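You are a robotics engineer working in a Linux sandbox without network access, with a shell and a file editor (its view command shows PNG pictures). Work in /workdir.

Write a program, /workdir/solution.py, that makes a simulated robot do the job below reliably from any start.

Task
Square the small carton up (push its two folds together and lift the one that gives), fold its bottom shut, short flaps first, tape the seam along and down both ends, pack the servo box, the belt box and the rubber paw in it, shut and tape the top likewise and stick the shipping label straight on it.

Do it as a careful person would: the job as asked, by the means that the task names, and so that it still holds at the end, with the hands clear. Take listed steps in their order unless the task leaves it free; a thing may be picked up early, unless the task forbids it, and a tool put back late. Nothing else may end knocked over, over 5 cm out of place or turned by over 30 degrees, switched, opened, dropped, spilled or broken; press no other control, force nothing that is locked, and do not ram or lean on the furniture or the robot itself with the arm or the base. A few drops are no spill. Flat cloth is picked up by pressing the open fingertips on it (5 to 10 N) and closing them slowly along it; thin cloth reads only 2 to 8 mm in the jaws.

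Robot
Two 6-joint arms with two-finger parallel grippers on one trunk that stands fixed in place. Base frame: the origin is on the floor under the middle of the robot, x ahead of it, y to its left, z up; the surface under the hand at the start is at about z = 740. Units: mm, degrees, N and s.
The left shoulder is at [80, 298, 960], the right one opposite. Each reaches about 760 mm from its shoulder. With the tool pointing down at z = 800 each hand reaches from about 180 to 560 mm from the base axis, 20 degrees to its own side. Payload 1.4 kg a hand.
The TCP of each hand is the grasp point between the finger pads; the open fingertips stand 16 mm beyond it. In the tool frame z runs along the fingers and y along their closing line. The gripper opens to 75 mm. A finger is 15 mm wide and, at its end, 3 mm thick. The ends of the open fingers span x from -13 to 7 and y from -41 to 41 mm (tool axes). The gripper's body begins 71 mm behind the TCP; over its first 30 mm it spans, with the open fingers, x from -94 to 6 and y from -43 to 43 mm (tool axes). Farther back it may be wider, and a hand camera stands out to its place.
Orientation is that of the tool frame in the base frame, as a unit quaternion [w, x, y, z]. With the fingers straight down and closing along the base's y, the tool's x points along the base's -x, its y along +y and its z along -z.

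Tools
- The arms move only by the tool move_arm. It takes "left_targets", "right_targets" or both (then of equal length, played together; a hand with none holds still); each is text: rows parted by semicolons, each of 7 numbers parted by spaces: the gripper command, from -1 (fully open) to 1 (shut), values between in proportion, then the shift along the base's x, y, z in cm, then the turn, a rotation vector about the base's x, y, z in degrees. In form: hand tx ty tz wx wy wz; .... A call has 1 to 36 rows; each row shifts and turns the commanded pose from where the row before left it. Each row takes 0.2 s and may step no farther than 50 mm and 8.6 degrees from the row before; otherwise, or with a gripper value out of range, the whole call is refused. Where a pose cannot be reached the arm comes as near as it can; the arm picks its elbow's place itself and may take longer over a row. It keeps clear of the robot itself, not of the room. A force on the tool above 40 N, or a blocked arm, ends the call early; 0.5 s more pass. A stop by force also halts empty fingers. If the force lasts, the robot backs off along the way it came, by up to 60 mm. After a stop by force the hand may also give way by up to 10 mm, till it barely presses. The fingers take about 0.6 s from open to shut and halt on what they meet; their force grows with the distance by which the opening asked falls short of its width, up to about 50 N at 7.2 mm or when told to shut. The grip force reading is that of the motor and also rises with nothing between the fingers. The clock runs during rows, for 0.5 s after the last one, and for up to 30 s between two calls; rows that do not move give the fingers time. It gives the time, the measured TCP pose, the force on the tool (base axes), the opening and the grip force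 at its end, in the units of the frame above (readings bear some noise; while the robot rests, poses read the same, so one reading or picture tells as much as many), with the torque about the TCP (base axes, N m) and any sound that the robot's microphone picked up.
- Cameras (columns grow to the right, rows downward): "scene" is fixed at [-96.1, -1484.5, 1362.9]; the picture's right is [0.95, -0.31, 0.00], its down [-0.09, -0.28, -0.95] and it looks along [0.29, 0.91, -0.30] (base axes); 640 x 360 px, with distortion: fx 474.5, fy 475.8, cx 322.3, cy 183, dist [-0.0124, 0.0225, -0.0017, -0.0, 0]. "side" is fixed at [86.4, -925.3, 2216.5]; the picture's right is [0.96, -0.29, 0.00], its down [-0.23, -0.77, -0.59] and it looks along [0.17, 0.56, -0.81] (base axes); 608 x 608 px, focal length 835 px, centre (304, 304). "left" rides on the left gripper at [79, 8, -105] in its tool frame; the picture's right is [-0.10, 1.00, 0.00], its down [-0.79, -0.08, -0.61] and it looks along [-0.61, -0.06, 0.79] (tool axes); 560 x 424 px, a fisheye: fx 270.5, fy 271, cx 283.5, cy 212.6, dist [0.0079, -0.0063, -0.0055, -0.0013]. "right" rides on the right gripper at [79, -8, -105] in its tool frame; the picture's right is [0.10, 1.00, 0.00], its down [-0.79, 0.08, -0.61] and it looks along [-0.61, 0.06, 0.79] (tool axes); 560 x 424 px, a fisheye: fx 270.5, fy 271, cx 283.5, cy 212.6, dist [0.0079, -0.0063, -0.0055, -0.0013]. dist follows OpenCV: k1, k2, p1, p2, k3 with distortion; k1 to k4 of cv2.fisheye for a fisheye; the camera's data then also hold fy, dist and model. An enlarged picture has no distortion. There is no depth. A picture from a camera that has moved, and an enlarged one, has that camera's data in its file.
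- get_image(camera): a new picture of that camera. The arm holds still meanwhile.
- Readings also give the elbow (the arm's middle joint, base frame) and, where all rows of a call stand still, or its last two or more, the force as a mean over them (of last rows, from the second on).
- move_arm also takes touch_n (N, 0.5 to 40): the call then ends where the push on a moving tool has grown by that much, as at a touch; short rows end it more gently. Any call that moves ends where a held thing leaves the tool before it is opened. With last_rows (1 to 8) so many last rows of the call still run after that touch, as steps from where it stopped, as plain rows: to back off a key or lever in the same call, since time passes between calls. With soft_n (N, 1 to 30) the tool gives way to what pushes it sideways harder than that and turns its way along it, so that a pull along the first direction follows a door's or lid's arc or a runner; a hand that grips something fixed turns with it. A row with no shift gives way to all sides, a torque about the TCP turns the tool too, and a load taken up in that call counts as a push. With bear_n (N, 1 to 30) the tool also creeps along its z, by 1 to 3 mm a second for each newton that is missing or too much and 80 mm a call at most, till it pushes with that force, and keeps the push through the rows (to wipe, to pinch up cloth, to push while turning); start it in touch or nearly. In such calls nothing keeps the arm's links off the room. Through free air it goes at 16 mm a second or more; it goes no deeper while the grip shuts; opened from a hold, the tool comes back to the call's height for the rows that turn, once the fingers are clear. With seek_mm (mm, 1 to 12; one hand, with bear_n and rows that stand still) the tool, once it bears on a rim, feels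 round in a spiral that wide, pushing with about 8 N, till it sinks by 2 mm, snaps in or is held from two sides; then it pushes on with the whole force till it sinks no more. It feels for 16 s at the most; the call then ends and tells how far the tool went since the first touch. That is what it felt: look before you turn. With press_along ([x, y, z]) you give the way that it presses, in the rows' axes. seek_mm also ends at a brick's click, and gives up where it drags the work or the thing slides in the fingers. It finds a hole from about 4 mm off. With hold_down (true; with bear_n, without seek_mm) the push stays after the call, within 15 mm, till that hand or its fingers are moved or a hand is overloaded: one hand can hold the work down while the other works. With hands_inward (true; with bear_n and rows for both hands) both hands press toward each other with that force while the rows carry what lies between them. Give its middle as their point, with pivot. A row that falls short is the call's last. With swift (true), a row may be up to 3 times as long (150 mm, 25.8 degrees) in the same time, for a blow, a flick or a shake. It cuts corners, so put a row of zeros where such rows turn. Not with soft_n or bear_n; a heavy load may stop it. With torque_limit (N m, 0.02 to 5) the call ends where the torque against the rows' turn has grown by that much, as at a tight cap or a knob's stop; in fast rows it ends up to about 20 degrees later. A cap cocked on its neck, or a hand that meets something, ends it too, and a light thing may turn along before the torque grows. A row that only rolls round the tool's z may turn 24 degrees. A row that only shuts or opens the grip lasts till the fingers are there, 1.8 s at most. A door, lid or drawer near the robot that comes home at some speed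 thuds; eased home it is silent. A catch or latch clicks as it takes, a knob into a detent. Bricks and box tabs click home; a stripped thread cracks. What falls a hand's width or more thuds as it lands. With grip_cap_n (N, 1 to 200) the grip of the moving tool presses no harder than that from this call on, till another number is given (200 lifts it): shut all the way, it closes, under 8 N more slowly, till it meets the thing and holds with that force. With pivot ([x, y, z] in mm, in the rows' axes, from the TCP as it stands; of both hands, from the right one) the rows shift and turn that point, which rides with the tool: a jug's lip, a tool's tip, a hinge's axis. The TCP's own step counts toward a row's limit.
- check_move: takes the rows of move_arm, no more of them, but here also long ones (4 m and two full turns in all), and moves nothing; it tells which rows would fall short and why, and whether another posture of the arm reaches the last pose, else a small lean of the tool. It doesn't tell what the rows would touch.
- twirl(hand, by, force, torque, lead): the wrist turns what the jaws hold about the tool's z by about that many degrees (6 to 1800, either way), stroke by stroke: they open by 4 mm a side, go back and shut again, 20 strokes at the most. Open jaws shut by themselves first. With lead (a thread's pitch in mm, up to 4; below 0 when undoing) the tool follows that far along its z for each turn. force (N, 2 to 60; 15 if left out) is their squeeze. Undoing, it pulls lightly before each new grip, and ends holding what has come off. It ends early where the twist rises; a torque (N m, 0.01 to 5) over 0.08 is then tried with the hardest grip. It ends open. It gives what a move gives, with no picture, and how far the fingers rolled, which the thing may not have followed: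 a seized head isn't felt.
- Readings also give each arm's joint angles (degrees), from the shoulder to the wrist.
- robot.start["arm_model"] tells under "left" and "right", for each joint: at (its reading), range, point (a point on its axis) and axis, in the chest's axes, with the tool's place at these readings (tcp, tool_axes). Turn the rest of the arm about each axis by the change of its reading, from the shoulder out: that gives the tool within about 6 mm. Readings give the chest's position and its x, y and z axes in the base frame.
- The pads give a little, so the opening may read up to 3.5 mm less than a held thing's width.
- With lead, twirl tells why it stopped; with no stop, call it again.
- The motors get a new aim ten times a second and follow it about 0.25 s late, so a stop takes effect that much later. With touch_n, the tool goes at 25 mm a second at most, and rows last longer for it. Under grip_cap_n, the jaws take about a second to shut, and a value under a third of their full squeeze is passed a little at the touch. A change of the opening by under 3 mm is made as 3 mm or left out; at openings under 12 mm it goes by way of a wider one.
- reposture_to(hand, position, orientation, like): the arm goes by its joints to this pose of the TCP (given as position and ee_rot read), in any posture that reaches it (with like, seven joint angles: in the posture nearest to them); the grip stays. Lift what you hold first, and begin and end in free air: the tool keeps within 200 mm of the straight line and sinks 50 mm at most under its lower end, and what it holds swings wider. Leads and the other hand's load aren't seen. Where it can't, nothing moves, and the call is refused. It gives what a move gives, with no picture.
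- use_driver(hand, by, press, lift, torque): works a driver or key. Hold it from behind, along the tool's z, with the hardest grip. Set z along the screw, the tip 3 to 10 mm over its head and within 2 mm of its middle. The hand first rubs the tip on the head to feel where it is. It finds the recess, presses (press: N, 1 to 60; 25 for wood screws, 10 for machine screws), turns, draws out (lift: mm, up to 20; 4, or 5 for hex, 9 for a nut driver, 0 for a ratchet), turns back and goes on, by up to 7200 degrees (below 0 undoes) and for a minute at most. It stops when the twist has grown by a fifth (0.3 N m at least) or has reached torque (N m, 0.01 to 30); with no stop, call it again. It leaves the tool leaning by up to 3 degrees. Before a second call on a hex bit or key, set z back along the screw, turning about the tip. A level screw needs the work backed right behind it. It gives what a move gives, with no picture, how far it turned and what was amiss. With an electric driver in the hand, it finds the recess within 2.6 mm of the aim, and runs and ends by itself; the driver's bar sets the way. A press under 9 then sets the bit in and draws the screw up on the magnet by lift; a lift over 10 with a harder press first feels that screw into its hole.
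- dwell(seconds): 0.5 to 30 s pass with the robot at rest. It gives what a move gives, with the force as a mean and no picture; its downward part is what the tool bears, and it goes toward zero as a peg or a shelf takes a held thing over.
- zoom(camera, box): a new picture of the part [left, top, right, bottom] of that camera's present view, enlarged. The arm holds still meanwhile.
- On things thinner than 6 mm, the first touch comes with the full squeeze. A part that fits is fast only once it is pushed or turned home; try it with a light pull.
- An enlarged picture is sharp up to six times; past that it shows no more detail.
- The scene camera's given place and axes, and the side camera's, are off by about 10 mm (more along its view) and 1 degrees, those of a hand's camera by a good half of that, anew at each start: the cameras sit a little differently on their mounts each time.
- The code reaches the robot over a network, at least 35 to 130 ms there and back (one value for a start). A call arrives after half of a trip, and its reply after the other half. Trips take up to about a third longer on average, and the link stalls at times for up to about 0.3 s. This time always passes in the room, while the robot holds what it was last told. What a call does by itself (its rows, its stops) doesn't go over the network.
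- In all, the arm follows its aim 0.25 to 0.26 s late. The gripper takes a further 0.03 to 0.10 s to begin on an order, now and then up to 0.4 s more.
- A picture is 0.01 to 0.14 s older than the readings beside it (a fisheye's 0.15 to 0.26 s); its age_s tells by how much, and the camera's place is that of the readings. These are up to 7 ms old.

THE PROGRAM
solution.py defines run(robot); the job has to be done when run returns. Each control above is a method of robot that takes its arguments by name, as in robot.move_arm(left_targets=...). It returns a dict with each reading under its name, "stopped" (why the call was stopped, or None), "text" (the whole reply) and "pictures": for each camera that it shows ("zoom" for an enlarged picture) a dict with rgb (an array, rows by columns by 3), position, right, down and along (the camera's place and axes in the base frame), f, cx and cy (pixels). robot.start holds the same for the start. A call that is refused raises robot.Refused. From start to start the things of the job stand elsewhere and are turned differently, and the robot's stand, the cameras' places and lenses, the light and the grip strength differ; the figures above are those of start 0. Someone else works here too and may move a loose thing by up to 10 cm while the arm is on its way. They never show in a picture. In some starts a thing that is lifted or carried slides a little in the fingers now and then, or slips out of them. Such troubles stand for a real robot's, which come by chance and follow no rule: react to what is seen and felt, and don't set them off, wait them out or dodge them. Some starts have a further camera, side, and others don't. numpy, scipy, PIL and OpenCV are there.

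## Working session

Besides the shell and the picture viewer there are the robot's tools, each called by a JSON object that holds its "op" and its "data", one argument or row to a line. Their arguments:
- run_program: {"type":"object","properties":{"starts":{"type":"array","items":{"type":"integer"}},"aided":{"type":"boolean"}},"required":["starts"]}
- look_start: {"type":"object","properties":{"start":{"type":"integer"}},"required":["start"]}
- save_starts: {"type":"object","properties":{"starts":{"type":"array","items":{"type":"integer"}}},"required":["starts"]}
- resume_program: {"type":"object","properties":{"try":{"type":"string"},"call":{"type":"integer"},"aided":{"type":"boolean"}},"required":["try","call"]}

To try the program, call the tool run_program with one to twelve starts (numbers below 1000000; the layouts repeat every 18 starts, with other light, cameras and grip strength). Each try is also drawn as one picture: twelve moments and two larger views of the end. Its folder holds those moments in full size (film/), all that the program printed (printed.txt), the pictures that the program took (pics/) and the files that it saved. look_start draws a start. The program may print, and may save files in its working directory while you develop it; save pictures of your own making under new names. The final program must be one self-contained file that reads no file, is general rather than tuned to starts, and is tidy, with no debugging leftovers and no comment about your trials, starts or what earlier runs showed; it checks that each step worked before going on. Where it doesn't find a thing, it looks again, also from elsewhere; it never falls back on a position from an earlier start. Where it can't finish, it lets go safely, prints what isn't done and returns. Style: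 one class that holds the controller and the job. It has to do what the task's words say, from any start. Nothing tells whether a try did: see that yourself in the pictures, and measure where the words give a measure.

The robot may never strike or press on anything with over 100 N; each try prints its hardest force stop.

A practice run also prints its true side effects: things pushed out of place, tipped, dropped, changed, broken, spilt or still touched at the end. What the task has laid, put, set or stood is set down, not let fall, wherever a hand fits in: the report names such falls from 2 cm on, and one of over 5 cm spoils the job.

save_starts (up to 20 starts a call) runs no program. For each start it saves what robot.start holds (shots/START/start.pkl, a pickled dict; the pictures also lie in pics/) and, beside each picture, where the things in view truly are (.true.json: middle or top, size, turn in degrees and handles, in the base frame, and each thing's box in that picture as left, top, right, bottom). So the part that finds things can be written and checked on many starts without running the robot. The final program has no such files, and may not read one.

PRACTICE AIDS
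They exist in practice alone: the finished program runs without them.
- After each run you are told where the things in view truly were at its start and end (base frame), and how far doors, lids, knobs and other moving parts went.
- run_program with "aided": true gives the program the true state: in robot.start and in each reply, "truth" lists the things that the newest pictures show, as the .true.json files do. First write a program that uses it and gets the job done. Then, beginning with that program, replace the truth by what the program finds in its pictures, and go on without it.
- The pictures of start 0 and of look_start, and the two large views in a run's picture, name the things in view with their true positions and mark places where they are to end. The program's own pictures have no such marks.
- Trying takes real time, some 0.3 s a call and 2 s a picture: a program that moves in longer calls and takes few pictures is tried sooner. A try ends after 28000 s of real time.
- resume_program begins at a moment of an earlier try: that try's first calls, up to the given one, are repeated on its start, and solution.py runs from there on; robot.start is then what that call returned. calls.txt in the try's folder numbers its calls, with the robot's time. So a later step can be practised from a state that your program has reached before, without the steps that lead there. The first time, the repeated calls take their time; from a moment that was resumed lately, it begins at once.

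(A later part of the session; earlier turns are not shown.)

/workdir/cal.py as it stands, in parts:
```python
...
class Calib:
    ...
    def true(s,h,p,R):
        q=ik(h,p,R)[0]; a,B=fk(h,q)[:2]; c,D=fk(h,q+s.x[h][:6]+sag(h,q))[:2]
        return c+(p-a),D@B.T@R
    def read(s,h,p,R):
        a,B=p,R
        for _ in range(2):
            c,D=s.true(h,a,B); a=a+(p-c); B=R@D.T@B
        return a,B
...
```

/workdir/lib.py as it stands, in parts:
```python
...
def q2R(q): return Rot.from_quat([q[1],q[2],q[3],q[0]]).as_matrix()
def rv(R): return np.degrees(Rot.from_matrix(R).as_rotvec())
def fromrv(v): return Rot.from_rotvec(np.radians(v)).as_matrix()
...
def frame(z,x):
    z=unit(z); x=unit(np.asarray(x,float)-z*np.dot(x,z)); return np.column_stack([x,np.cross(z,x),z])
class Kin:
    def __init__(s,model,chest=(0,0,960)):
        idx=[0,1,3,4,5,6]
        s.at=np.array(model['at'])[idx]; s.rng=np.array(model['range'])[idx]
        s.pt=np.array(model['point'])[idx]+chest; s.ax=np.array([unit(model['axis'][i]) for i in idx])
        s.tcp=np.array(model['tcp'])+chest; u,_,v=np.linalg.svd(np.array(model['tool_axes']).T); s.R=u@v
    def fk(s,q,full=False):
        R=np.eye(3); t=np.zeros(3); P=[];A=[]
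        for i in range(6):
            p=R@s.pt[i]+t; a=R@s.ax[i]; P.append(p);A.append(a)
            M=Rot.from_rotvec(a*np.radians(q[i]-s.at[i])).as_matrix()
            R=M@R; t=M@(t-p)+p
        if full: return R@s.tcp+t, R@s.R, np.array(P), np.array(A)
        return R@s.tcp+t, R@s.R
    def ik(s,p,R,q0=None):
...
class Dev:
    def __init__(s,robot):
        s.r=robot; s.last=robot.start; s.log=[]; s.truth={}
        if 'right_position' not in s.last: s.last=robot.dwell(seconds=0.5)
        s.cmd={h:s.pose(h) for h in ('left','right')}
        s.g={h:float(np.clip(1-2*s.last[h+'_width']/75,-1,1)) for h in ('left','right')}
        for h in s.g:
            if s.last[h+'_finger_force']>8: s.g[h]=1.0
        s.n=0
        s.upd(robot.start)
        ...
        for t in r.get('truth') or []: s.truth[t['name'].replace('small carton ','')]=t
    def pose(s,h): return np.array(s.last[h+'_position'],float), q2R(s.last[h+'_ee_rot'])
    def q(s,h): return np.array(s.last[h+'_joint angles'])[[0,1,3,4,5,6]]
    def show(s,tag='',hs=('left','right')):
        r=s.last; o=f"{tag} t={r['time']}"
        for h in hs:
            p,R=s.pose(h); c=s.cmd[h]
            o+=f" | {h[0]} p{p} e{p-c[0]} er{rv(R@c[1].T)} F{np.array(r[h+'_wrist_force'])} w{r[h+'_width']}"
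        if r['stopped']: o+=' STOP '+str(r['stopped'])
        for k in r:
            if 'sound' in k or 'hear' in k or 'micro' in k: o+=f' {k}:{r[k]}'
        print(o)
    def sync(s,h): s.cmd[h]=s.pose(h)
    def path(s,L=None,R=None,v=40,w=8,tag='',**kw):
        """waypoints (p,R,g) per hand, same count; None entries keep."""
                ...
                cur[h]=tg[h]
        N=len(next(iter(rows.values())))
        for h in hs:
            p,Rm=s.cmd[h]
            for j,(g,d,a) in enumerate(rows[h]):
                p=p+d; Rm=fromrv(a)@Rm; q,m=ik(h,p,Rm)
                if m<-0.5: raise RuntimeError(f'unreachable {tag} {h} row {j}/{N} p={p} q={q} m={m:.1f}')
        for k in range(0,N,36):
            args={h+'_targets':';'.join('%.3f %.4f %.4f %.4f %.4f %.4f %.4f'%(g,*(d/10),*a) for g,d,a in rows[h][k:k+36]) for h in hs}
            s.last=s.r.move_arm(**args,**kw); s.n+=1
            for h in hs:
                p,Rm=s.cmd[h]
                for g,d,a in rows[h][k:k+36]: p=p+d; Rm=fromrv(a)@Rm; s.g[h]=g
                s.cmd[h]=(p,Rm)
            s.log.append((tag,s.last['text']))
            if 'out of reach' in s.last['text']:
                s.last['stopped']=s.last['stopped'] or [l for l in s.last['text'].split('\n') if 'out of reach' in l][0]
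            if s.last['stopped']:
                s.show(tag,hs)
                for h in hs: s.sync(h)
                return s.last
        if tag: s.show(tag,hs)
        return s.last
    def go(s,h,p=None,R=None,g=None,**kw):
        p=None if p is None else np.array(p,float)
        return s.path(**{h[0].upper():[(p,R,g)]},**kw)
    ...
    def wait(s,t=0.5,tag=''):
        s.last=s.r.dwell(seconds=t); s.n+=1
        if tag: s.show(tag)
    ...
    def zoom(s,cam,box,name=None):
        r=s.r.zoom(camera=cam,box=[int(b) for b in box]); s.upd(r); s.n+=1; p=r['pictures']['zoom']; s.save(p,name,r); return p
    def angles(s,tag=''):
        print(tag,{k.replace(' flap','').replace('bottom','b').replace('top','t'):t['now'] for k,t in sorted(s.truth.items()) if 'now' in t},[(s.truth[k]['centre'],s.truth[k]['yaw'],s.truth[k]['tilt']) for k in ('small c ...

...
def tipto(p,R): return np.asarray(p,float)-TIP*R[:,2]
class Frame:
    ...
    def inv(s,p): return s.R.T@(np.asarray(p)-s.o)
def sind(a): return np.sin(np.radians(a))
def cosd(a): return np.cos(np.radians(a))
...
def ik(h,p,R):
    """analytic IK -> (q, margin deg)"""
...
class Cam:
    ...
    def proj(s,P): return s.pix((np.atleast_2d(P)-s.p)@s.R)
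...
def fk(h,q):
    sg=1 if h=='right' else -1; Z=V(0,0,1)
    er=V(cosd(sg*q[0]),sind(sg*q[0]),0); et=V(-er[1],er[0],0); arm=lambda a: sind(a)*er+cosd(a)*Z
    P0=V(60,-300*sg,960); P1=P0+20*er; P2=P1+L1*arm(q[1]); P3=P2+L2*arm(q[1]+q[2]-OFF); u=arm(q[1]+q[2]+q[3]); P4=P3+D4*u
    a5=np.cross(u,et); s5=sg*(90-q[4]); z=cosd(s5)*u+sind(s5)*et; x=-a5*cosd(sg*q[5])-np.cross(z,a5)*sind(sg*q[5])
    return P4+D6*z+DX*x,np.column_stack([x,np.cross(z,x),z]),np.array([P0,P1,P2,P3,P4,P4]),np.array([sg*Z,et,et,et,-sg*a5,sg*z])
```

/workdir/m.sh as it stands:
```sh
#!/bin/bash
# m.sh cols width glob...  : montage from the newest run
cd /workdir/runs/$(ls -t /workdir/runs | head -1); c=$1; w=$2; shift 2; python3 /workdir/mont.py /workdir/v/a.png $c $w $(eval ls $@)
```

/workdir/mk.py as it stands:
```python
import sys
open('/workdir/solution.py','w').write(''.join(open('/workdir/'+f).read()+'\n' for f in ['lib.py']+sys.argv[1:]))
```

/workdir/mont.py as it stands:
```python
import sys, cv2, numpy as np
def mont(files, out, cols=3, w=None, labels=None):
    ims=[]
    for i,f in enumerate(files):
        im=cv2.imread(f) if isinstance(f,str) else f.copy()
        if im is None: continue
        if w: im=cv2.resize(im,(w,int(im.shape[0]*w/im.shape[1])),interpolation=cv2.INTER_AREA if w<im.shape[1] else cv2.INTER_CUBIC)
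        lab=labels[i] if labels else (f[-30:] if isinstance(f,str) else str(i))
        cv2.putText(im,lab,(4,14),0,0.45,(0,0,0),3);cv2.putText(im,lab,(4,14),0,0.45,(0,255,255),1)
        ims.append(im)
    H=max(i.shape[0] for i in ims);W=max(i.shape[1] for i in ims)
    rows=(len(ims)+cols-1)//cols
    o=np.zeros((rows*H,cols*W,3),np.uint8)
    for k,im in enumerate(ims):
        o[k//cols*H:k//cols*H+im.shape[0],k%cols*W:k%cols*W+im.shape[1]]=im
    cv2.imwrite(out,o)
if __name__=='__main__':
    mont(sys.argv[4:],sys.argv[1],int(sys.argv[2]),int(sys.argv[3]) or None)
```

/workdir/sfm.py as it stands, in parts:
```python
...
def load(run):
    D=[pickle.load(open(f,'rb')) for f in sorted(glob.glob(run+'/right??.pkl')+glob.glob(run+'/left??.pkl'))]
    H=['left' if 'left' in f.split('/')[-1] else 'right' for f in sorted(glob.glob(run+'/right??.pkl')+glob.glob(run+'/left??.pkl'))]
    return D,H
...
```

View /workdir/v/a.png

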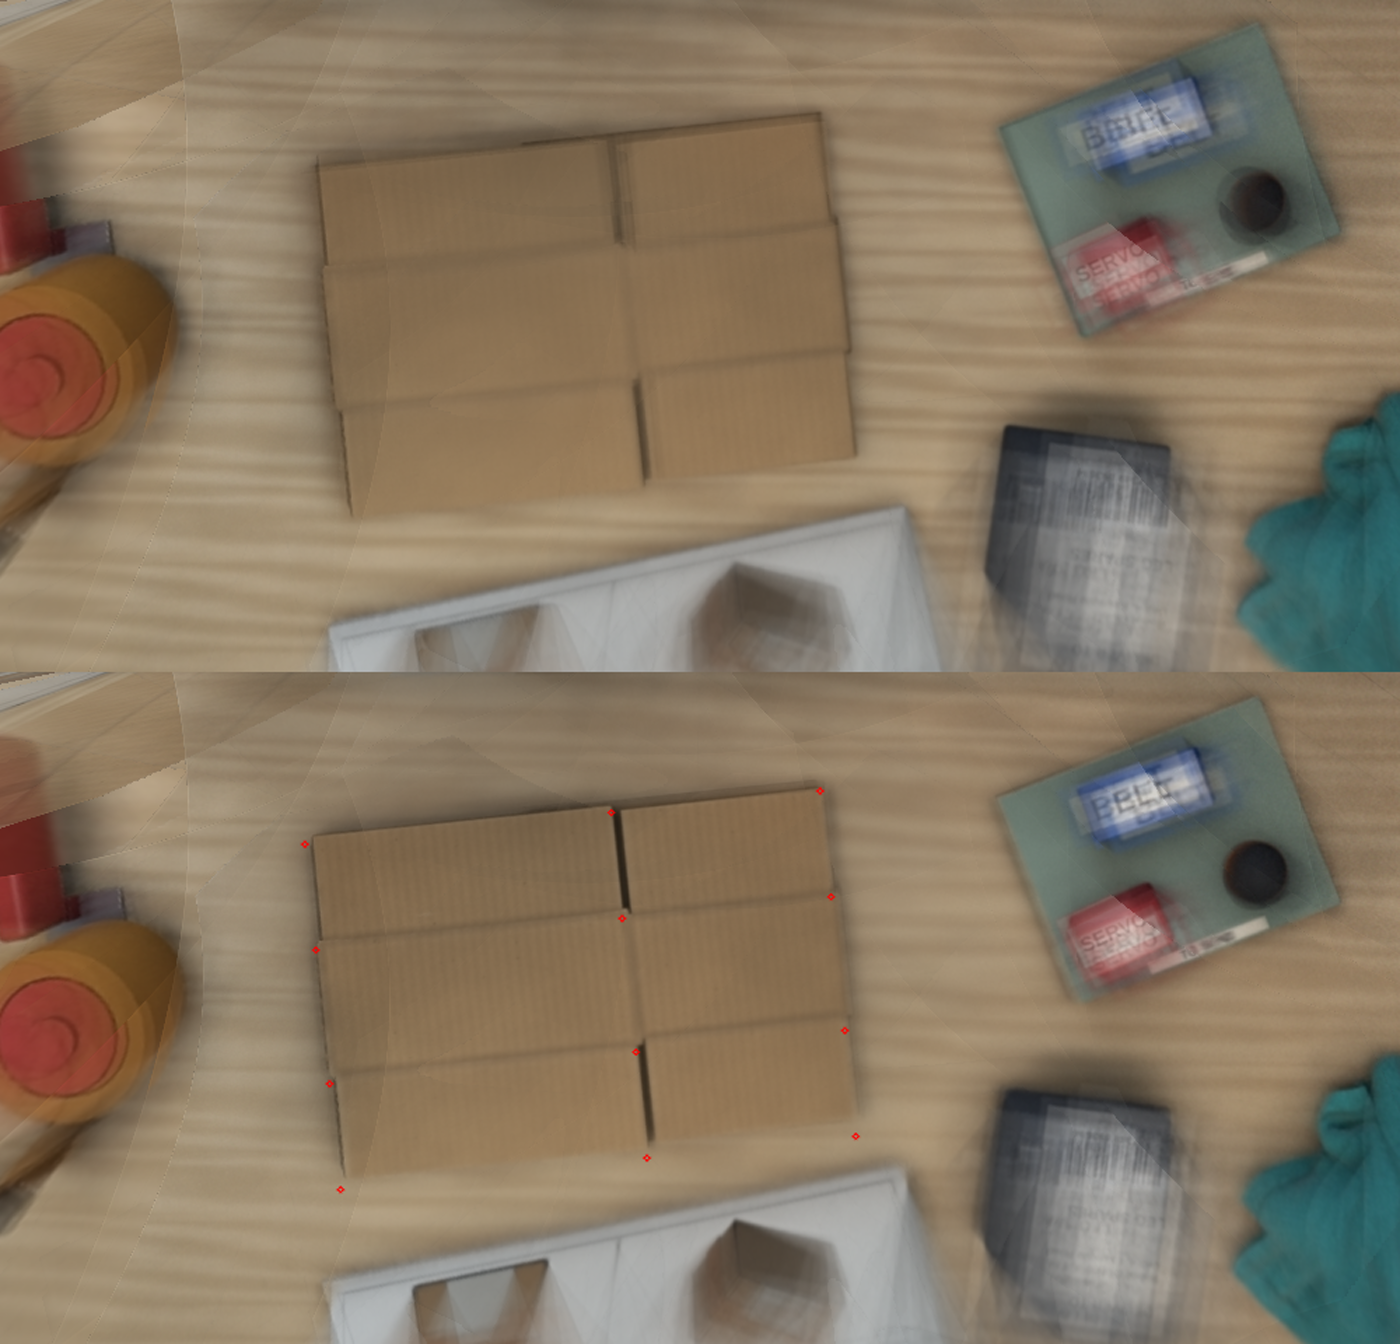

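```bash
cd /workdir; cat cal.py >> lib.py; python3 - <<'EOF'
s=open('lib.py').read()
s=s.replace("""    def __init__(s,robot):
        s.r=robot;""","""    def __init__(s,robot,cal=0):
        s.K=Calib()
        if cal in CAL: s.K.x={h:np.array(x) for h,x in CAL[cal].items()}
        s.r=robot;""")
s=s.replace("""    def pose(s,h): return np.array(s.last[h+'_position'],float), q2R(s.last[h+'_ee_rot'])""",
"""    def pose(s,h): return s.K.true(h,np.array(s.last[h+'_position'],float), q2R(s.last[h+'_ee_rot']))
    def tip(s,h): p,R=s.pose(h); return p+16*R[:,2]
    def settle(s,h,p,R,n=2,tag=''):
        for _ in range(n):
            a,B=s.pose(h); c,D=s.cmd[h]; s.go(h,c+(p-a),R@B.T@D,tag=tag)""")
s=s.replace("""            args={h+'_targets':';'.join('%.3f %.4f %.4f %.4f %.4f %.4f %.4f'%(g,*(d/10),*a) for g,d,a in rows[h][k:k+36]) for h in hs}
""","""            args={}
            for h in hs:
                p,Rm=s.cmd[h]; a0,B0=s.K.read(h,p,Rm); txt=[]
                for g,d,a in rows[h][k:k+36]:
                    p=p+d; Rm=fromrv(a)@Rm; a1,B1=s.K.read(h,p,Rm)
                    txt.append('%.3f %.4f %.4f %.4f %.4f %.4f %.4f'%(g,*((a1-a0)/10),*rv(B1@B0.T))); a0,B0=a1,B1
                args[h+'_targets']=';'.join(txt)
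""")
s+="""
CAL={0:{'left': [0.6,0.4,-0.9,1.2,2.55,-0.78,5.71,-0.04,-11.0,-0.31,0.05,0.11], 'right': [0.36,0.1,-0.7,0.45,0.27,1.67,0.71,4.0,-4.0,-0.41,-0.24,0.0]}}
"""
open('lib.py','w').write(s)
EOF
cat > e.py <<'EOF'
def run(robot):
    d=Dev(robot)
    t=d.truth['small carton']; C=Frame((t['centre'][0]-2,t['centre'][1],740),t['yaw'])
    def RL(a): return frame(C.d(sind(a),0.1,-cosd(a)),C.d(0,-1,0))
    def RR(a): return frame(C.d(-sind(a),0.15,-cosd(a)),C.d(0,-1,0))
    l,r=RL(5),RR(25)
    def T(x,z,R,y=0): return (tipto(C.p(x,y,z),R),R,1)
    def tips(): print('   tips',C.inv(d.tip('left')),C.inv(d.tip('right')))
    d.path(L=[T(-125,130,l),T(-125,25,l)],R=[T(275,130,r),T(275,25,r)])
    d.path(L=[T(-125,-3,l)],R=[T(275,-3,r)],v=10,tag='down'); tips()
    d.path(L=[T(-100,-3,l)],R=[T(250,-3,r)],v=5,tag='in'); tips()
    Z=[270,160,430,270]
    d.path(L=[T(-92,-3,l)],R=[T(238,-1,r)],v=5,tag='in'); tips()
    d.zoom('scene',Z,'a0'); d.angles()
    d.path(R=[T(234,20,r)],v=5,tag='up'); tips()
    d.zoom('scene',Z,'a1'); d.angles()
    def arc(a,rad=125): return T(110+rad*cosd(a)+4*sind(a),2+rad*sind(a),r)
    d.path(R=[arc(a) for a in range(10,35,5)],tag='arc30'); tips()
    d.zoom('scene',Z,'a2'); d.angles()
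    l=RL(40); r=RR(50)
    d.path(L=[T(-112,-3,l)],R=[arc(35)],tag='tilt'); tips()
    d.path(R=[arc(a) for a in range(40,95,5)],tag='arc90'); tips()
    d.zoom('scene',Z,'a3'); d.angles()
    d.path(R=[arc(a) for a in range(85,25,-5)],tag='back')
    d.zoom('scene',Z,'a4'); d.angles()
EOF
python3 mk.py e.py
```

```text
(no output)
```

{"op": "run_program", "data": {
  "starts": [0],
  "aided": true
}}

```text
start 0: the program ran to its end; ended at 19 s after 14 calls; force stops 0; side effects: parcel is still touched; parcel right is still touched; picture: runs/009_start0/film.png
truly, at the start (base frame, mm): small carton middle [419.0, -71.0, 742.0], turned -84.0 degrees; servo box middle [389.0, 236.0, 764.0], turned 114.0 degrees; small carton inside top [377.0, -75.0, 818.0], turned -84.0 degrees; belt box middle [294.0, 255.0, 761.0], turned 109.0 degrees; rubber paw middle [350.0, 333.0, 764.0], turned -69.0 degrees; shipping label middle [541.0, 209.0, 815.0], turned -98.0 degrees; order board middle [335.0, 271.0, 744.0], turned 111.0 degrees; small carton left bottom flap middle [334.0, -45.0, 748.0], turned to 0.0 degrees (shut 90.0, open 0.0); small carton front bottom flap middle [333.0, -80.0, 742.0], turned to 0.0 degrees (shut 90.0, open 0.0); small carton left wall middle [416.0, -36.0, 748.0], turned to 2.0 degrees (shut 90.0, open 0.0); small carton back bottom flap middle [348.0, -229.0, 751.0], turned to 0.0 degrees (shut 90.0, open 0.0); label feeder middle [567.0, 205.0, 777.0], turned -98.0 degrees; small carton right bottom flap middle [356.0, -264.0, 744.0], turned to -0.0 degrees (shut 90.0, open 0.0); small carton back wall middle [434.0, -221.0, 751.0], turned to 178.0 degrees (shut 90.0, open 0.0); small carton left top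 flap middle [498.0, -28.0, 748.0], turned to 0.0 degrees (shut 90.0, open 0.0); small carton front top flap middle [505.0, -63.0, 742.0], turned to 0.0 degrees (shut 90.0, open 0.0)
truly, at the end (base frame, mm): small carton middle [427.0, -65.0, 771.0], turned -85.0 degrees; servo box middle [389.0, 236.0, 764.0], turned 114.0 degrees; small carton inside top [383.0, -48.0, 845.0], turned -85.0 degrees; belt box middle [294.0, 255.0, 761.0], turned 109.0 degrees; rubber paw middle [350.0, 333.0, 764.0], turned -69.0 degrees; shipping label middle [541.0, 209.0, 815.0], turned -98.0 degrees; small carton right wall middle [443.0, -242.0, 824.0], turned to 2.2 degrees (shut 90.0, open 0.0); small carton left wall middle [424.0, -29.0, 768.0], turned to 2.2 degrees (shut 90.0, open 0.0); small carton back wall middle [440.0, -206.0, 821.0], turned to 177.8 degrees (shut 90.0, open 0.0); small carton right bottom flap middle [361.0, -249.0, 824.0], turned to -0.1 degrees (shut 90.0, open 0.0); small carton left bottom flap middle [341.0, -37.0, 768.0], turned to 0.0 degrees (shut 90.0, open 0.0); small carton left top flap middle [506.0, -22.0, 768.0], turned to 0.0 degrees (shut 90.0, open 0.0); small carton back bottom flap middle [354.0, -214.0, 821.0], turned to 0.1 degrees (shut 90.0, open 0.0); small carton back top flap middle [526.0, -198.0, 821.0], turned to 0.1 degrees (shut 90.0, open 0.0); small carton front bottom flap middle [341.0, -73.0, 771.0], turned to -0.0 degrees (shut 90.0, open 0.0); small carton front top flap middle [513.0, -57.0, 771.0], turned to -0.0 degrees (shut 90.0, open 0.0)
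truly, parts that move: small carton left bottom flap turns from 90 (shut) to 0 (open) degrees: 0 at the start, 0 to 0 on the way, 0 at the end; small carton front bottom flap turns from 90 (shut) to 0 (open) degrees: 0 at the start, 0 to 0 on the way, -0 at the end; small carton left wall turns from 90 (shut) to 0 (open) degrees: 2 at the start, 2 to 2.2 on the way, 2.2 at the end; small carton back bottom flap turns from 90 (shut) to 0 (open) degrees: 0 at the start, 0 to 0.1 on the way, 0.1 at the end; small carton right bottom flap turns from 90 (shut) to 0 (open) degrees: -0 at the start, -0.1 to -0 on the way, -0.1 at the end; small carton back wall turns from 90 (shut) to 0 (open) degrees: 178 at the start, 177.8 to 178 on the way, 177.8 at the end; small carton left top flap turns from 90 (shut) to 0 (open) degrees: 0 at the start, 0 to 0 on the way, 0 at the end; small carton front top flap turns from 90 (shut) to 0 (open) degrees: 0 at the start, 0 to 0 on the way, -0 at the end
 er[-0.4 -0.7  0. ] F[0.5 0.4 0.9] w0.0
   tips [-123.6    3.7    4. ] [277.1   2.9   3.2]
in t=5.9 | l p[404.6  35.6 756.8] e[-0.2  6.   3.9] er[ 0.5 -0.  -0.2] F[-3.9  3.2  1.5] w0.0 | r p[ 445.5 -340.5  753.4] e[  4.  -14.    2.1] er[-1.4 -0.7 -0.5] F[ 2.7 -4.8  2.7] w0.0
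   tips [-106.1    0.5    0.9] [264.7   2.7  -1.1]
in t=7.2 | l p[403.2  35.6 757. ] e[-2.5 13.9  4.1] er[2.  0.5 0.1] F[-3.   5.   2.4] w0.0 | r p[ 446.3 -337.8  753.6] e[  6.1 -23.2   0.3] er[-3.2 -1.3 -0.7] F[ 1.7 -6.2  2.5] w0.0
   tips [-106.6   -1.1    1.1] [262.6   4.   -1.1]
 {'back b': 0.0, 'back t': 0.0, 'back wall': 178.0, 'front b': 0.0, 'front t': 0.0, 'left b': 0.0, 'left t': 0.0, 'left wall': 2.0, 'right b': -0.0, 'right t': -0.0, 'right wall': 2.0} [([419.0, -77.0, 742.0], -84.0, 0)] call 5
up t=8.9 | r p[ 446.  -332.8  765.6] e[  6.2 -22.2  -8.7] er[-3.6 -1.7 -0.2] F[ 2.1 -5.  -1.7] w0.0
   tips [-111.1   -2.3    0.8] [257.7   4.2  10.9]
 {'back b': 0.0, 'back t': 0.0, 'back wall': 178.0, 'front b': 0.0, 'front t': 0.0, 'left b': 0.0, 'left t': 0.0, 'left wall': 2.0, 'right b': -0.0, 'right t': -0.0, 'right wall': 2.0} [([418.0, -73.0, 745.0], -84.0, 2)] call 7
arc30 t=10.7 | r p[ 446.6 -325.5  810. ] e[  8.2 -28.5  -8.9] er[-4.8 -2.2 -0.5] F[ 0.2 -5.6 -0.3] w0.0
   tips [-113.3   -3.1    0.8] [250.8   5.7  55.2]
 {'back b': 0.0, 'back t': 0.0, 'back wall': 178.0, 'front b': 0.0, 'front t': 0.0, 'left b': 0.0, 'left t': 0.0, 'left wall': 2.0, 'right b': -0.0, 'right t': -0.0, 'right wall': 2.0} [([418.0, -70.0, 758.0], -83.0, 9)] call 9
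tilt t=12.6 | l p[400.8  56.6 751.1] e[-1.8  6.2  1.9] er[1.7 1.  0.6] F[0.5 2.1 1.7] w0.0 | r p[ 448.9 -322.6  818.2] e[ 10.5 -25.8  -5.7] er[-6.1 -3.8  0.1] F[-3.1 -3.4  1.9] w0.0
   tips [-118.8   -1.2   -1.4] [242.7   8.3  66.9]
arc90 t=15.4 | r p[ 442.8 -221.1  893.4] e[ 15.  -24.4  16.3] er[-0.  -2.7 -3.2] F[  2.7 -12.4   7.6] w0.0
   tips [-120.     0.5   -1.6] [140.   13.5 143.3]
 {'back b': 0.1, 'back t': 0.1, 'back wall': 177.8, 'front b': -0.0, 'front t': 0.0, 'left b': 0.0, 'left t': 0.0, 'left wall': 2.2, 'right b': -0.1, 'right t': -0.1, 'right wall': 2.2} [([427.0, -45.0, 804.0], -83.0, 34)] call 12
back t=18.6 | r p[ 439.3 -300.9  815.7] e[0.4 1.4 1.1] er[ 0.2 -0.4  0.2] F[-3.4  1.3  1.2] w0.0
 {'back b': 0.1, 'back t': 0.1, 'back wall': 177.8, 'front b': -0.0, 'front t': 0.0, 'left b': 0.0, 'left t': 0.0, 'left wall': 2.2, 'right b': -0.1, 'right t': -0.1, 'right wall': 2.2} [([427.0, -65.0, 771.0], -85.0, 16)] call 14
```

```bash
cd /workdir; ./m.sh 3 520 'a?.png'
```

```text
(no output)
```

View /workdir/v/a.png

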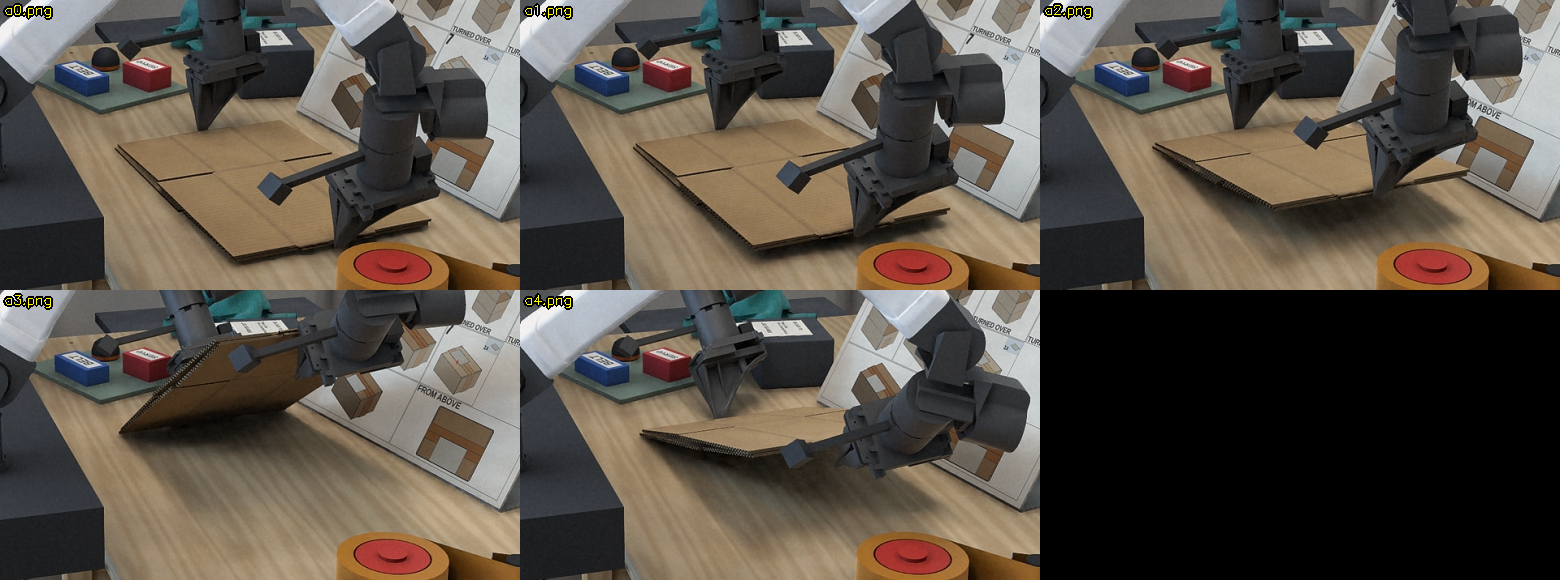

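```bash
cd /workdir; python3 - <<'EOF'
s=open('lib.py').read()
s=s.replace("""            s.log.append((tag,s.last['text']))
""","""            with open('log.pkl','ab') as f: pickle.dump((tag,{h:s.K.read(h,*s.cmd[h]) for h in s.cmd},{k:v for k,v in s.last.items() if k not in ('pictures','truth')}),f)
""")
s+='''
KP=np.array([80,80,80,20,20,20.])
def loaded(h,p,R,F,at=None,M=(0,0,0)):
    """command pose that makes the tool at (p,R) exert force F (N) at point `at`"""
    q=ik(h,p,R)[0]; a,B,P,A=fk(h,q); at=p if at is None else at
    tau=np.cross(A,at-P)@np.asarray(F,float)/1000+A@np.asarray(M,float)
    c,D=fk(h,q+np.degrees(tau/KP))[:2]
    return c+(p-a),D@B.T@R
'''
open('lib.py','w').write(s)
EOF
cat > e.py <<'EOF'
def run(robot):
    d=Dev(robot)
    t=d.truth['small carton']; C=Frame((t['centre'][0]-2,t['centre'][1],740),t['yaw'])
    def RL(a): return frame(C.d(sind(a),0.2,-cosd(a)),C.d(0,-1,0))
    def RR(a): return frame(C.d(-sind(a),0.25,-cosd(a)),C.d(0,-1,0))
    l,r=RL(15),RR(25)
    def T(h,x,z,R,F=(0,0,0),y=0): return (*loaded(h,tipto(C.p(x,y,z),R),R,C.d(*F),C.p(x,y,z)),1)
    def tips(): print('   tips',C.inv(d.tip('left')),C.inv(d.tip('right')),'F',np.array(d.last['left_wrist_force']),np.array(d.last['right_wrist_force']),'er',rv(d.pose('left')[1]@l.T),rv(d.pose('right')[1]@r.T))
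    d.path(L=[T('left',-125,130,l),T('left',-125,25,l)],R=[T('right',275,130,r),T('right',275,25,r)])
    d.path(L=[T('left',-125,-3,l)],R=[T('right',275,-3,r)],v=10)
    Z=[270,160,430,270]
    for i,(F,z) in enumerate(((6,0),(10,5),(13,12),(16,12),(19,12),(22,12),(25,12))):
        d.path(L=[T('left',-113,0,l,(F,0,-3))],R=[T('right',260,z,r,(-F,0,-2 if z==0 else 2))],v=5); tips()
        if i>1:
            d.zoom('scene',Z,'a%d'%i); d.angles()
            if d.truth['left wall']['now']>10: break
EOF
python3 mk.py e.py
```

```text
(no output)
```

{"op": "run_program", "data": {
  "starts": [0],
  "aided": true
}}

```text
start 0: the program ran to its end; ended at 16 s after 14 calls; force stops 0; side effects: parcel is still touched; parcel right is still touched; parcel left is still touched; picture: runs/010_start0/film.png
truly, at the start (base frame, mm): small carton middle [419.0, -71.0, 742.0], turned -84.0 degrees; servo box middle [389.0, 236.0, 764.0], turned 114.0 degrees; small carton inside top [377.0, -75.0, 818.0], turned -84.0 degrees; belt box middle [294.0, 255.0, 761.0], turned 109.0 degrees; rubber paw middle [350.0, 333.0, 764.0], turned -69.0 degrees; shipping label middle [541.0, 209.0, 815.0], turned -98.0 degrees; order board middle [335.0, 271.0, 744.0], turned 111.0 degrees; small carton left bottom flap middle [334.0, -45.0, 748.0], turned to 0.0 degrees (shut 90.0, open 0.0); small carton front bottom flap middle [333.0, -80.0, 742.0], turned to 0.0 degrees (shut 90.0, open 0.0); small carton left wall middle [416.0, -36.0, 748.0], turned to 2.0 degrees (shut 90.0, open 0.0); small carton back bottom flap middle [348.0, -229.0, 751.0], turned to 0.0 degrees (shut 90.0, open 0.0); label feeder middle [567.0, 205.0, 777.0], turned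 -98.0 degrees; small carton right bottom flap middle [356.0, -264.0, 744.0], turned to -0.0 degrees (shut 90.0, open 0.0); small carton back wall middle [434.0, -221.0, 751.0], turned to 178.0 degrees (shut 90.0, open 0.0); small carton left top flap middle [498.0, -28.0, 748.0], turned to 0.0 degrees (shut 90.0, open 0.0); small carton front top flap middle [505.0, -63.0, 742.0], turned to 0.0 degrees (shut 90.0, open 0.0)
truly, at the end (base frame, mm): small carton middle [419.0, -67.0, 742.0], turned -83.0 degrees; servo box middle [389.0, 236.0, 764.0], turned 114.0 degrees; small carton inside top [377.0, -72.0, 819.0], turned -83.0 degrees; belt box middle [294.0, 255.0, 761.0], turned 109.0 degrees; rubber paw middle [350.0, 333.0, 764.0], turned -69.0 degrees; shipping label middle [541.0, 209.0, 815.0], turned -98.0 degrees; small carton left wall middle [414.0, -32.0, 748.0], turned to 2.0 degrees (shut 90.0, open 0.0); small carton right wall middle [441.0, -251.0, 744.0], turned to 2.0 degrees (shut 90.0, open 0.0); small carton left bottom flap middle [332.0, -42.0, 748.0], turned to 0.0 degrees (shut 90.0, open 0.0); small carton right bottom flap middle [360.0, -261.0, 744.0], turned to -0.0 degrees (shut 90.0, open 0.0); small carton back wall middle [437.0, -216.0, 751.0], turned to 178.0 degrees (shut 90.0, open 0.0); small carton right top flap middle [523.0, -240.0, 744.0], turned to -0.0 degrees (shut 90.0, open 0.0); small carton left top flap middle [496.0, -22.0, 748.0], turned to 0.0 degrees (shut 90.0, open 0.0); small carton front bottom flap middle [333.0, -77.0, 742.0], turned to 0.0 degrees (shut 90.0, open 0.0); small carton back bottom flap middle [351.0, -226.0, 751.0], turned to 0.0 degrees (shut 90.0, open 0.0); small carton back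 top flap middle [523.0, -205.0, 751.0], turned to 0.0 degrees (shut 90.0, open 0.0)
truly, parts that move: small carton left bottom flap turns from 90 (shut) to 0 (open) degrees: 0 at the start, 0 to 0 on the way, 0 at the end; small carton front bottom flap turns from 90 (shut) to 0 (open) degrees: 0 at the start, 0 to 0 on the way, 0 at the end; small carton left wall turns from 90 (shut) to 0 (open) degrees: 2 at the start, 2 to 2 on the way, 2 at the end; small carton back bottom flap turns from 90 (shut) to 0 (open) degrees: 0 at the start, 0 to 0 on the way, 0 at the end; small carton right bottom flap turns from 90 (shut) to 0 (open) degrees: -0 at the start, -0 to -0 on the way, -0 at the end; small carton back wall turns from 90 (shut) to 0 (open) degrees: 178 at the start, 178 to 178 on the way, 178 at the end; small carton left top flap turns from 90 (shut) to 0 (open) degrees: 0 at the start, 0 to 0 on the way, 0 at the end; small carton front top flap turns from 90 (shut) to 0 (open) degrees: 0 at the start, 0 to 0 on the way, 0 at the end
   tips [-108.3   -3.     1.6] [260.8  -0.8  -0.6] F [-2.7  4.8  1.8] [ 1.8 -7.8  3.8] er [-0.5 -0.  -1. ] [-0.2  0.2  0.1]
   tips [-111.8   -6.7    0.3] [255.3  -0.    1.1] F [-4.5  7.7  0.9] [ 1.  -6.2 -1.2] er [ 0.8  0.7 -1. ] [-0.2  0.1  0.9]
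   tips [-111.3   -7.     0.7] [254.3   1.    6.8] F [-1.2  8.3  1.9] [ 3.8 -9.3 -2. ] er [ 1.   0.6 -1.2] [-0.1 -0.1  1.2]
 {'back b': 0.0, 'back wall': 178.0, 'front b': 0.0, 'front t': 0.0, 'left b': 0.0, 'left t': 0.0, 'left wall': 2.0, 'right b': -0.0, 'right t': -0.0, 'right wall': 2.0} [([419.0, -70.0, 744.0], -83.0, 1)] call 6
   tips [-110.5   -8.7    0.8] [253.    1.2   7.7] F [-1.1 10.2  0. ] [  3.  -10.9  -1.2] er [ 1.2  0.6 -1.6] [-0.2 -0.2  1.6]
 {'back b': 0.0, 'back wall': 178.0, 'front b': 0.0, 'front t': 0.0, 'left b': 0.0, 'left t': 0.0, 'left wall': 2.0, 'right b': -0.0, 'right t': -0.0, 'right wall': 2.0} [([419.0, -70.0, 744.0], -83.0, 1)] call 8
   tips [-111.8  -10.8    0.6] [250.8   1.1   7. ] F [-1.6 11.2 -0.2] [  3.1 -13.1  -0.6] er [ 1.7  0.9 -1.8] [-0.2 -0.2  1.9]
 {'back b': 0.0, 'back wall': 178.0, 'front b': 0.0, 'front t': 0.0, 'left b': 0.0, 'left t': 0.0, 'left wall': 2.0, 'right b': -0.0, 'right t': -0.0, 'right wall': 2.0} [([419.0, -68.0, 744.0], -83.0, 1)] call 10
   tips [-112.4  -12.1    0.5] [248.7   1.7   6.5] F [-2.2 15.1  3. ] [  2.6 -14.2  -0.5] er [ 2.3  1.  -2. ] [-0.1 -0.4  2.5]
 {'back b': 0.0, 'back t': 0.0, 'back wall': 178.0, 'front b': 0.0, 'front t': 0.0, 'left b': 0.0, 'left t': 0.0, 'left wall': 2.0, 'right b': -0.0, 'right t': -0.0, 'right wall': 2.0} [([419.0, -67.0, 744.0], -83.0, 1)] call 12
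 t=15.8 | l p[388.1  50.2 755. ] e[-25.8 101.1 -52.6] er[21.8  8.2  4.9] F[ 1.1 -1.1 -1.3] w0.0 | r p[ 447.1 -333.7  757.1] e[ 43.1 -80.2 -20.7] er[-17.  -11.2  -0.9] F[-1.1  0.  -0.4] w0.0 STOP stopped in row 3 (left hand): the arm was blocked (hand on something outside); the commanded pose is now the measured one
   tips [-120.7  -13.4   -0.5] [258.6   6.4   2.7] F [ 1.1 -1.1 -1.3] [-1.1  0.  -0.4] er [ 5.   1.4 -2.3] [-3.5 -2.   3.4]
 {'back b': 0.0, 'back t': 0.0, 'back wall': 178.0, 'front b': 0.0, 'front t': 0.0, 'left b': 0.0, 'left t': 0.0, 'left wall': 2.0, 'right b': -0.0, 'right t': -0.0, 'right wall': 2.0} [([419.0, -67.0, 742.0], -83.0, 0)] call 14
```

```bash
cd /workdir; ./m.sh 3 520 'a?.png'; cat > kp.py <<'EOF'
from lib import *
import glob
def logs(f):
    f=open(f,'rb')
    while True:
        try: yield pickle.load(f)
        except EOFError: return
X=[];Y=[]
for f in glob.glob('runs/*/log.pkl'):
    for tag,cmd,r in logs(f):
        if r['stopped']: break
        for h in cmd:
            q=np.array(r[h+'_joint angles'])[[0,1,3,4,5,6]]; p,R,P,A=fk(h,q)
            tau=np.cross(A,p-P)@np.array(r[h+'_wrist_force'])/1000+A@np.array(r[h+'_moment'])
            X.append(np.radians(q-ik(h,*cmd[h])[0])); Y.append(tau)
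X=np.array(X);Y=np.array(Y); k=(X*Y).sum(0)/(X*X).sum(0); np.set_printoptions(precision=2); print(k,(Y-X*k).std(0),Y.std(0))
EOF
python3 kp.py
```

```text
[74.86 62.06 76.33 12.17 11.48 11.01] [0.26 0.78 0.59 0.34 0.16 0.06] [1.82 1.   2.05 1.28 0.76 0.22]
```

View /workdir/v/a.png

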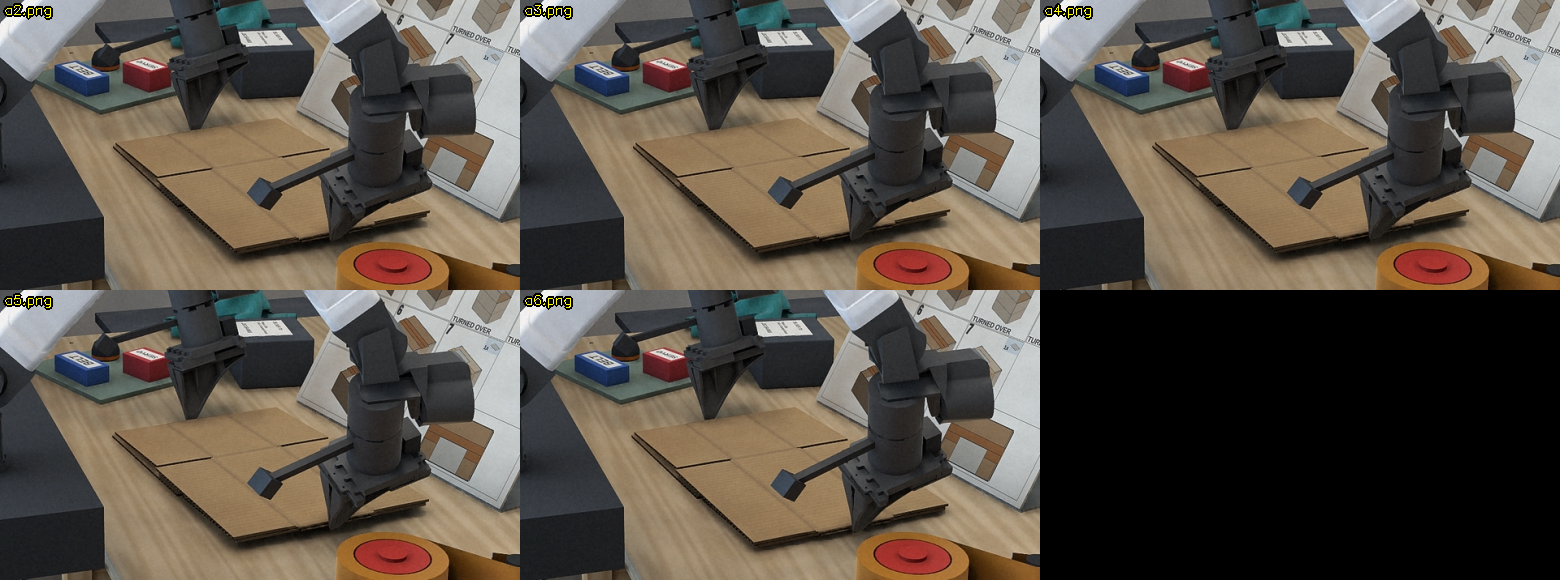

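```bash
cd /workdir; sed -i 's/^KP=.*/KP=np.array([80,80,80,11.5,11.5,11.5])/' lib.py
cat > e.py <<'EOF'
def run(robot):
    d=Dev(robot)
    t=d.truth['small carton']; C=Frame((t['centre'][0]-2,t['centre'][1],740),t['yaw'])
    def RL(a): return frame(C.d(sind(a),0.1,-cosd(a)),C.d(0,-1,0))
    def RR(a): return frame(C.d(-sind(a),0.1,-cosd(a)),C.d(0,-1,0))
    def T(h,x,z,R,F=(0,0,0),y=0): return (*loaded(h,tipto(C.p(x,y,z),R),R,C.d(*F),C.p(x,y,z)),1)
    def tips(): print('   tips',C.inv(d.tip('left')),C.inv(d.tip('right')),'F',np.array(d.last['left_wrist_force']),np.array(d.last['right_wrist_force']),'er',rv(d.pose('left')[1]@l.T),rv(d.pose('right')[1]@r.T),d.truth['left wall']['now'],d.truth['small carton']['tilt'])
    def zoom_at(cam,P,w,name):
        c=Cam(robot.start['pictures'][cam]); u=c.proj(P)[0]; d.zoom(cam,[u[0]-w,u[1]-w*0.56,u[0]+w,u[1]+w*0.56],name)
    zoom_at('scene',C.p(260,-70,5),25,'b0'); zoom_at('scene',C.p(-80,-120,5),25,'b1'); zoom_at('scene',C.p(100,-120,5),25,'b2')
    for k,(al,ar) in enumerate(((10,10),(25,0),(25,22))):
        l,r=RL(al),RR(ar)
        d.path(L=[T('left',-125,40,l)],R=[T('right',275,40,r)])
        d.path(L=[T('left',-125,-3,l)],R=[T('right',275,-3,r)],v=10)
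        for F in (5,10,13):
            d.path(L=[T('left',-113,0,l,(F,0,-1))],R=[T('right',264,0,r,(-F,0,0))],v=5)
        d.zoom('scene',[270,160,430,270]); tips()
        for F in (20,28):
            d.path(L=[(None,None,1)]*10,R=[(None,None,1)]*10,bear_n=F,hands_inward=True,tag='bear'); print([x for x in d.last['text'].split('\n') if ':' not in x[:22]])
            d.zoom('scene',[270,160,430,270],'a%d_%d'%(k,F)); tips()
            if d.truth['left wall']['now']>10: return
            if d.last['stopped']: break
        d.wait(0.5)
        return
EOF
python3 mk.py e.py
```

```text
(no output)
```

{"op": "run_program", "data": {
  "starts": [0],
  "aided": true
}}

```text
start 0: the program ran to its end; ended at 18 s after 14 calls; force stops 0; side effects: parcel back is still touched; picture: runs/011_start0/film.png
truly, at the start (base frame, mm): small carton middle [419.0, -71.0, 742.0], turned -84.0 degrees; servo box middle [389.0, 236.0, 764.0], turned 114.0 degrees; small carton inside top [377.0, -75.0, 818.0], turned -84.0 degrees; belt box middle [294.0, 255.0, 761.0], turned 109.0 degrees; rubber paw middle [350.0, 333.0, 764.0], turned -69.0 degrees; shipping label middle [541.0, 209.0, 815.0], turned -98.0 degrees; order board middle [335.0, 271.0, 744.0], turned 111.0 degrees; small carton left bottom flap middle [334.0, -45.0, 748.0], turned to 0.0 degrees (shut 90.0, open 0.0); small carton front bottom flap middle [333.0, -80.0, 742.0], turned to 0.0 degrees (shut 90.0, open 0.0); small carton left wall middle [416.0, -36.0, 748.0], turned to 2.0 degrees (shut 90.0, open 0.0); small carton back bottom flap middle [348.0, -229.0, 751.0], turned to 0.0 degrees (shut 90.0, open 0.0); label feeder middle [567.0, 205.0, 777.0], turned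 -98.0 degrees; small carton right bottom flap middle [356.0, -264.0, 744.0], turned to -0.0 degrees (shut 90.0, open 0.0); small carton back wall middle [434.0, -221.0, 751.0], turned to 178.0 degrees (shut 90.0, open 0.0); small carton left top flap middle [498.0, -28.0, 748.0], turned to 0.0 degrees (shut 90.0, open 0.0); small carton front top flap middle [505.0, -63.0, 742.0], turned to 0.0 degrees (shut 90.0, open 0.0)
truly, at the end (base frame, mm): small carton middle [411.0, 44.0, 742.0], turned -91.0 degrees; servo box middle [390.0, 240.0, 764.0], turned 114.0 degrees; small carton inside top [369.0, 45.0, 819.0], turned -91.0 degrees; belt box middle [295.0, 259.0, 761.0], turned 109.0 degrees; rubber paw middle [351.0, 336.0, 764.0], turned -69.0 degrees; shipping label middle [541.0, 209.0, 815.0], turned -98.0 degrees; small carton right wall middle [408.0, -141.0, 745.0], turned to 2.0 degrees (shut 90.0, open 0.0); small carton back wall middle [408.0, -106.0, 751.0], turned to 178.0 degrees (shut 90.0, open 0.0); small carton right top flap middle [490.0, -142.0, 745.0], turned to -0.0 degrees (shut 90.0, open 0.0); small carton back top flap middle [495.0, -107.0, 751.0], turned to 0.0 degrees (shut 90.0, open 0.0); small carton right bottom flap middle [325.0, -139.0, 745.0], turned to -0.0 degrees (shut 90.0, open 0.0); small carton back bottom flap middle [322.0, -104.0, 751.0], turned to 0.0 degrees (shut 90.0, open 0.0); small carton front top flap middle [497.0, 43.0, 742.0], turned to 0.3 degrees (shut 90.0, open 0.0); small carton front bottom flap middle [325.0, 46.0, 742.0], turned to 0.0 degrees (shut 90.0, open 0.0); small carton left wall middle [412.0, 79.0, 748.0], turned to 2.0 degrees (shut 90.0, open 0.0); small carton left top flap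 middle [494.0, 78.0, 748.0], turned to 0.0 degrees (shut 90.0, open 0.0)
truly, parts that move: small carton left bottom flap turns from 90 (shut) to 0 (open) degrees: 0 at the start, 0 to 0 on the way, 0 at the end; small carton front bottom flap turns from 90 (shut) to 0 (open) degrees: 0 at the start, 0 to 0 on the way, 0 at the end; small carton left wall turns from 90 (shut) to 0 (open) degrees: 2 at the start, 2 to 2 on the way, 2 at the end; small carton back bottom flap turns from 90 (shut) to 0 (open) degrees: 0 at the start, 0 to 0 on the way, 0 at the end; small carton right bottom flap turns from 90 (shut) to 0 (open) degrees: -0 at the start, -0 to -0 on the way, -0 at the end; small carton back wall turns from 90 (shut) to 0 (open) degrees: 178 at the start, 178 to 178 on the way, 178 at the end; small carton left top flap turns from 90 (shut) to 0 (open) degrees: 0 at the start, 0 to 0 on the way, 0 at the end; small carton front top flap turns from 90 (shut) to 0 (open) degrees: 0 at the start, 0 to 0.3 on the way, 0.3 at the end
   tips [-43.1   9.1  27.6] [203.8 -15.2   6.8] F [ 1.6 -1.8 -0.7] [-1.5  0.1  0.4] er [-13.6  -4.7  -2.7] [11.2  4.8  0.7] 2.0 0
bear t=13.7 | l p[421.9 -84.8 781.8] e[  0.4 -58.3  -4.8] er[-0.4 -0.4 -0.2] F[ 2.1 -0.7  0. ] w0.0 | r p[ 420.4 -225.8  763. ] e[-1.6 50.8  1.8] er[-1.1  1.  -0.1] F[ 2.9 -2.8 -2.3] w0.0
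["left joints allow a turn about the tool's z of: [170.0, -70.0]", "right joints allow a turn about the tool's z of: [120.0, -120.0]"]
   tips [21.2  5.9 27.6] [148.4 -12.5   8.1] F [ 2.1 -0.7  0. ] [ 2.9 -2.8 -2.3] er [-14.9  -6.   -3.1] [11.   6.1  0.6] 2.0 0
bear t=16.5 | l p[ 422.4 -144.   773.7] e[   0.9 -117.4  -13. ] er[-0.5 -0.7 -0.2] F[-3.2  3.9  0.5] w0.0 | r p[ 404.9 -212.9  763.9] e[-17.   63.6   2.7] er[-11.3   3.9  -0.8] F[ -0.3 -12.6   0.6] w0.0
["left joints allow a turn about the tool's z of: [30.0, -60.0]", "right joints allow a turn about the tool's z of: [110.0, -50.0]"]
   tips [80.1  0.3 19.5] [136.6 -27.6   8.2] F [-3.2  3.9  0.5] [ -0.3 -12.6   0.6] er [-15.   -6.3  -3.2] [ 0.8  8.9 -0.8] 2.0 0
```

```bash
cd /workdir; ./m.sh 3 520 'b?.png a*.png'
```

```text
(no output)
```

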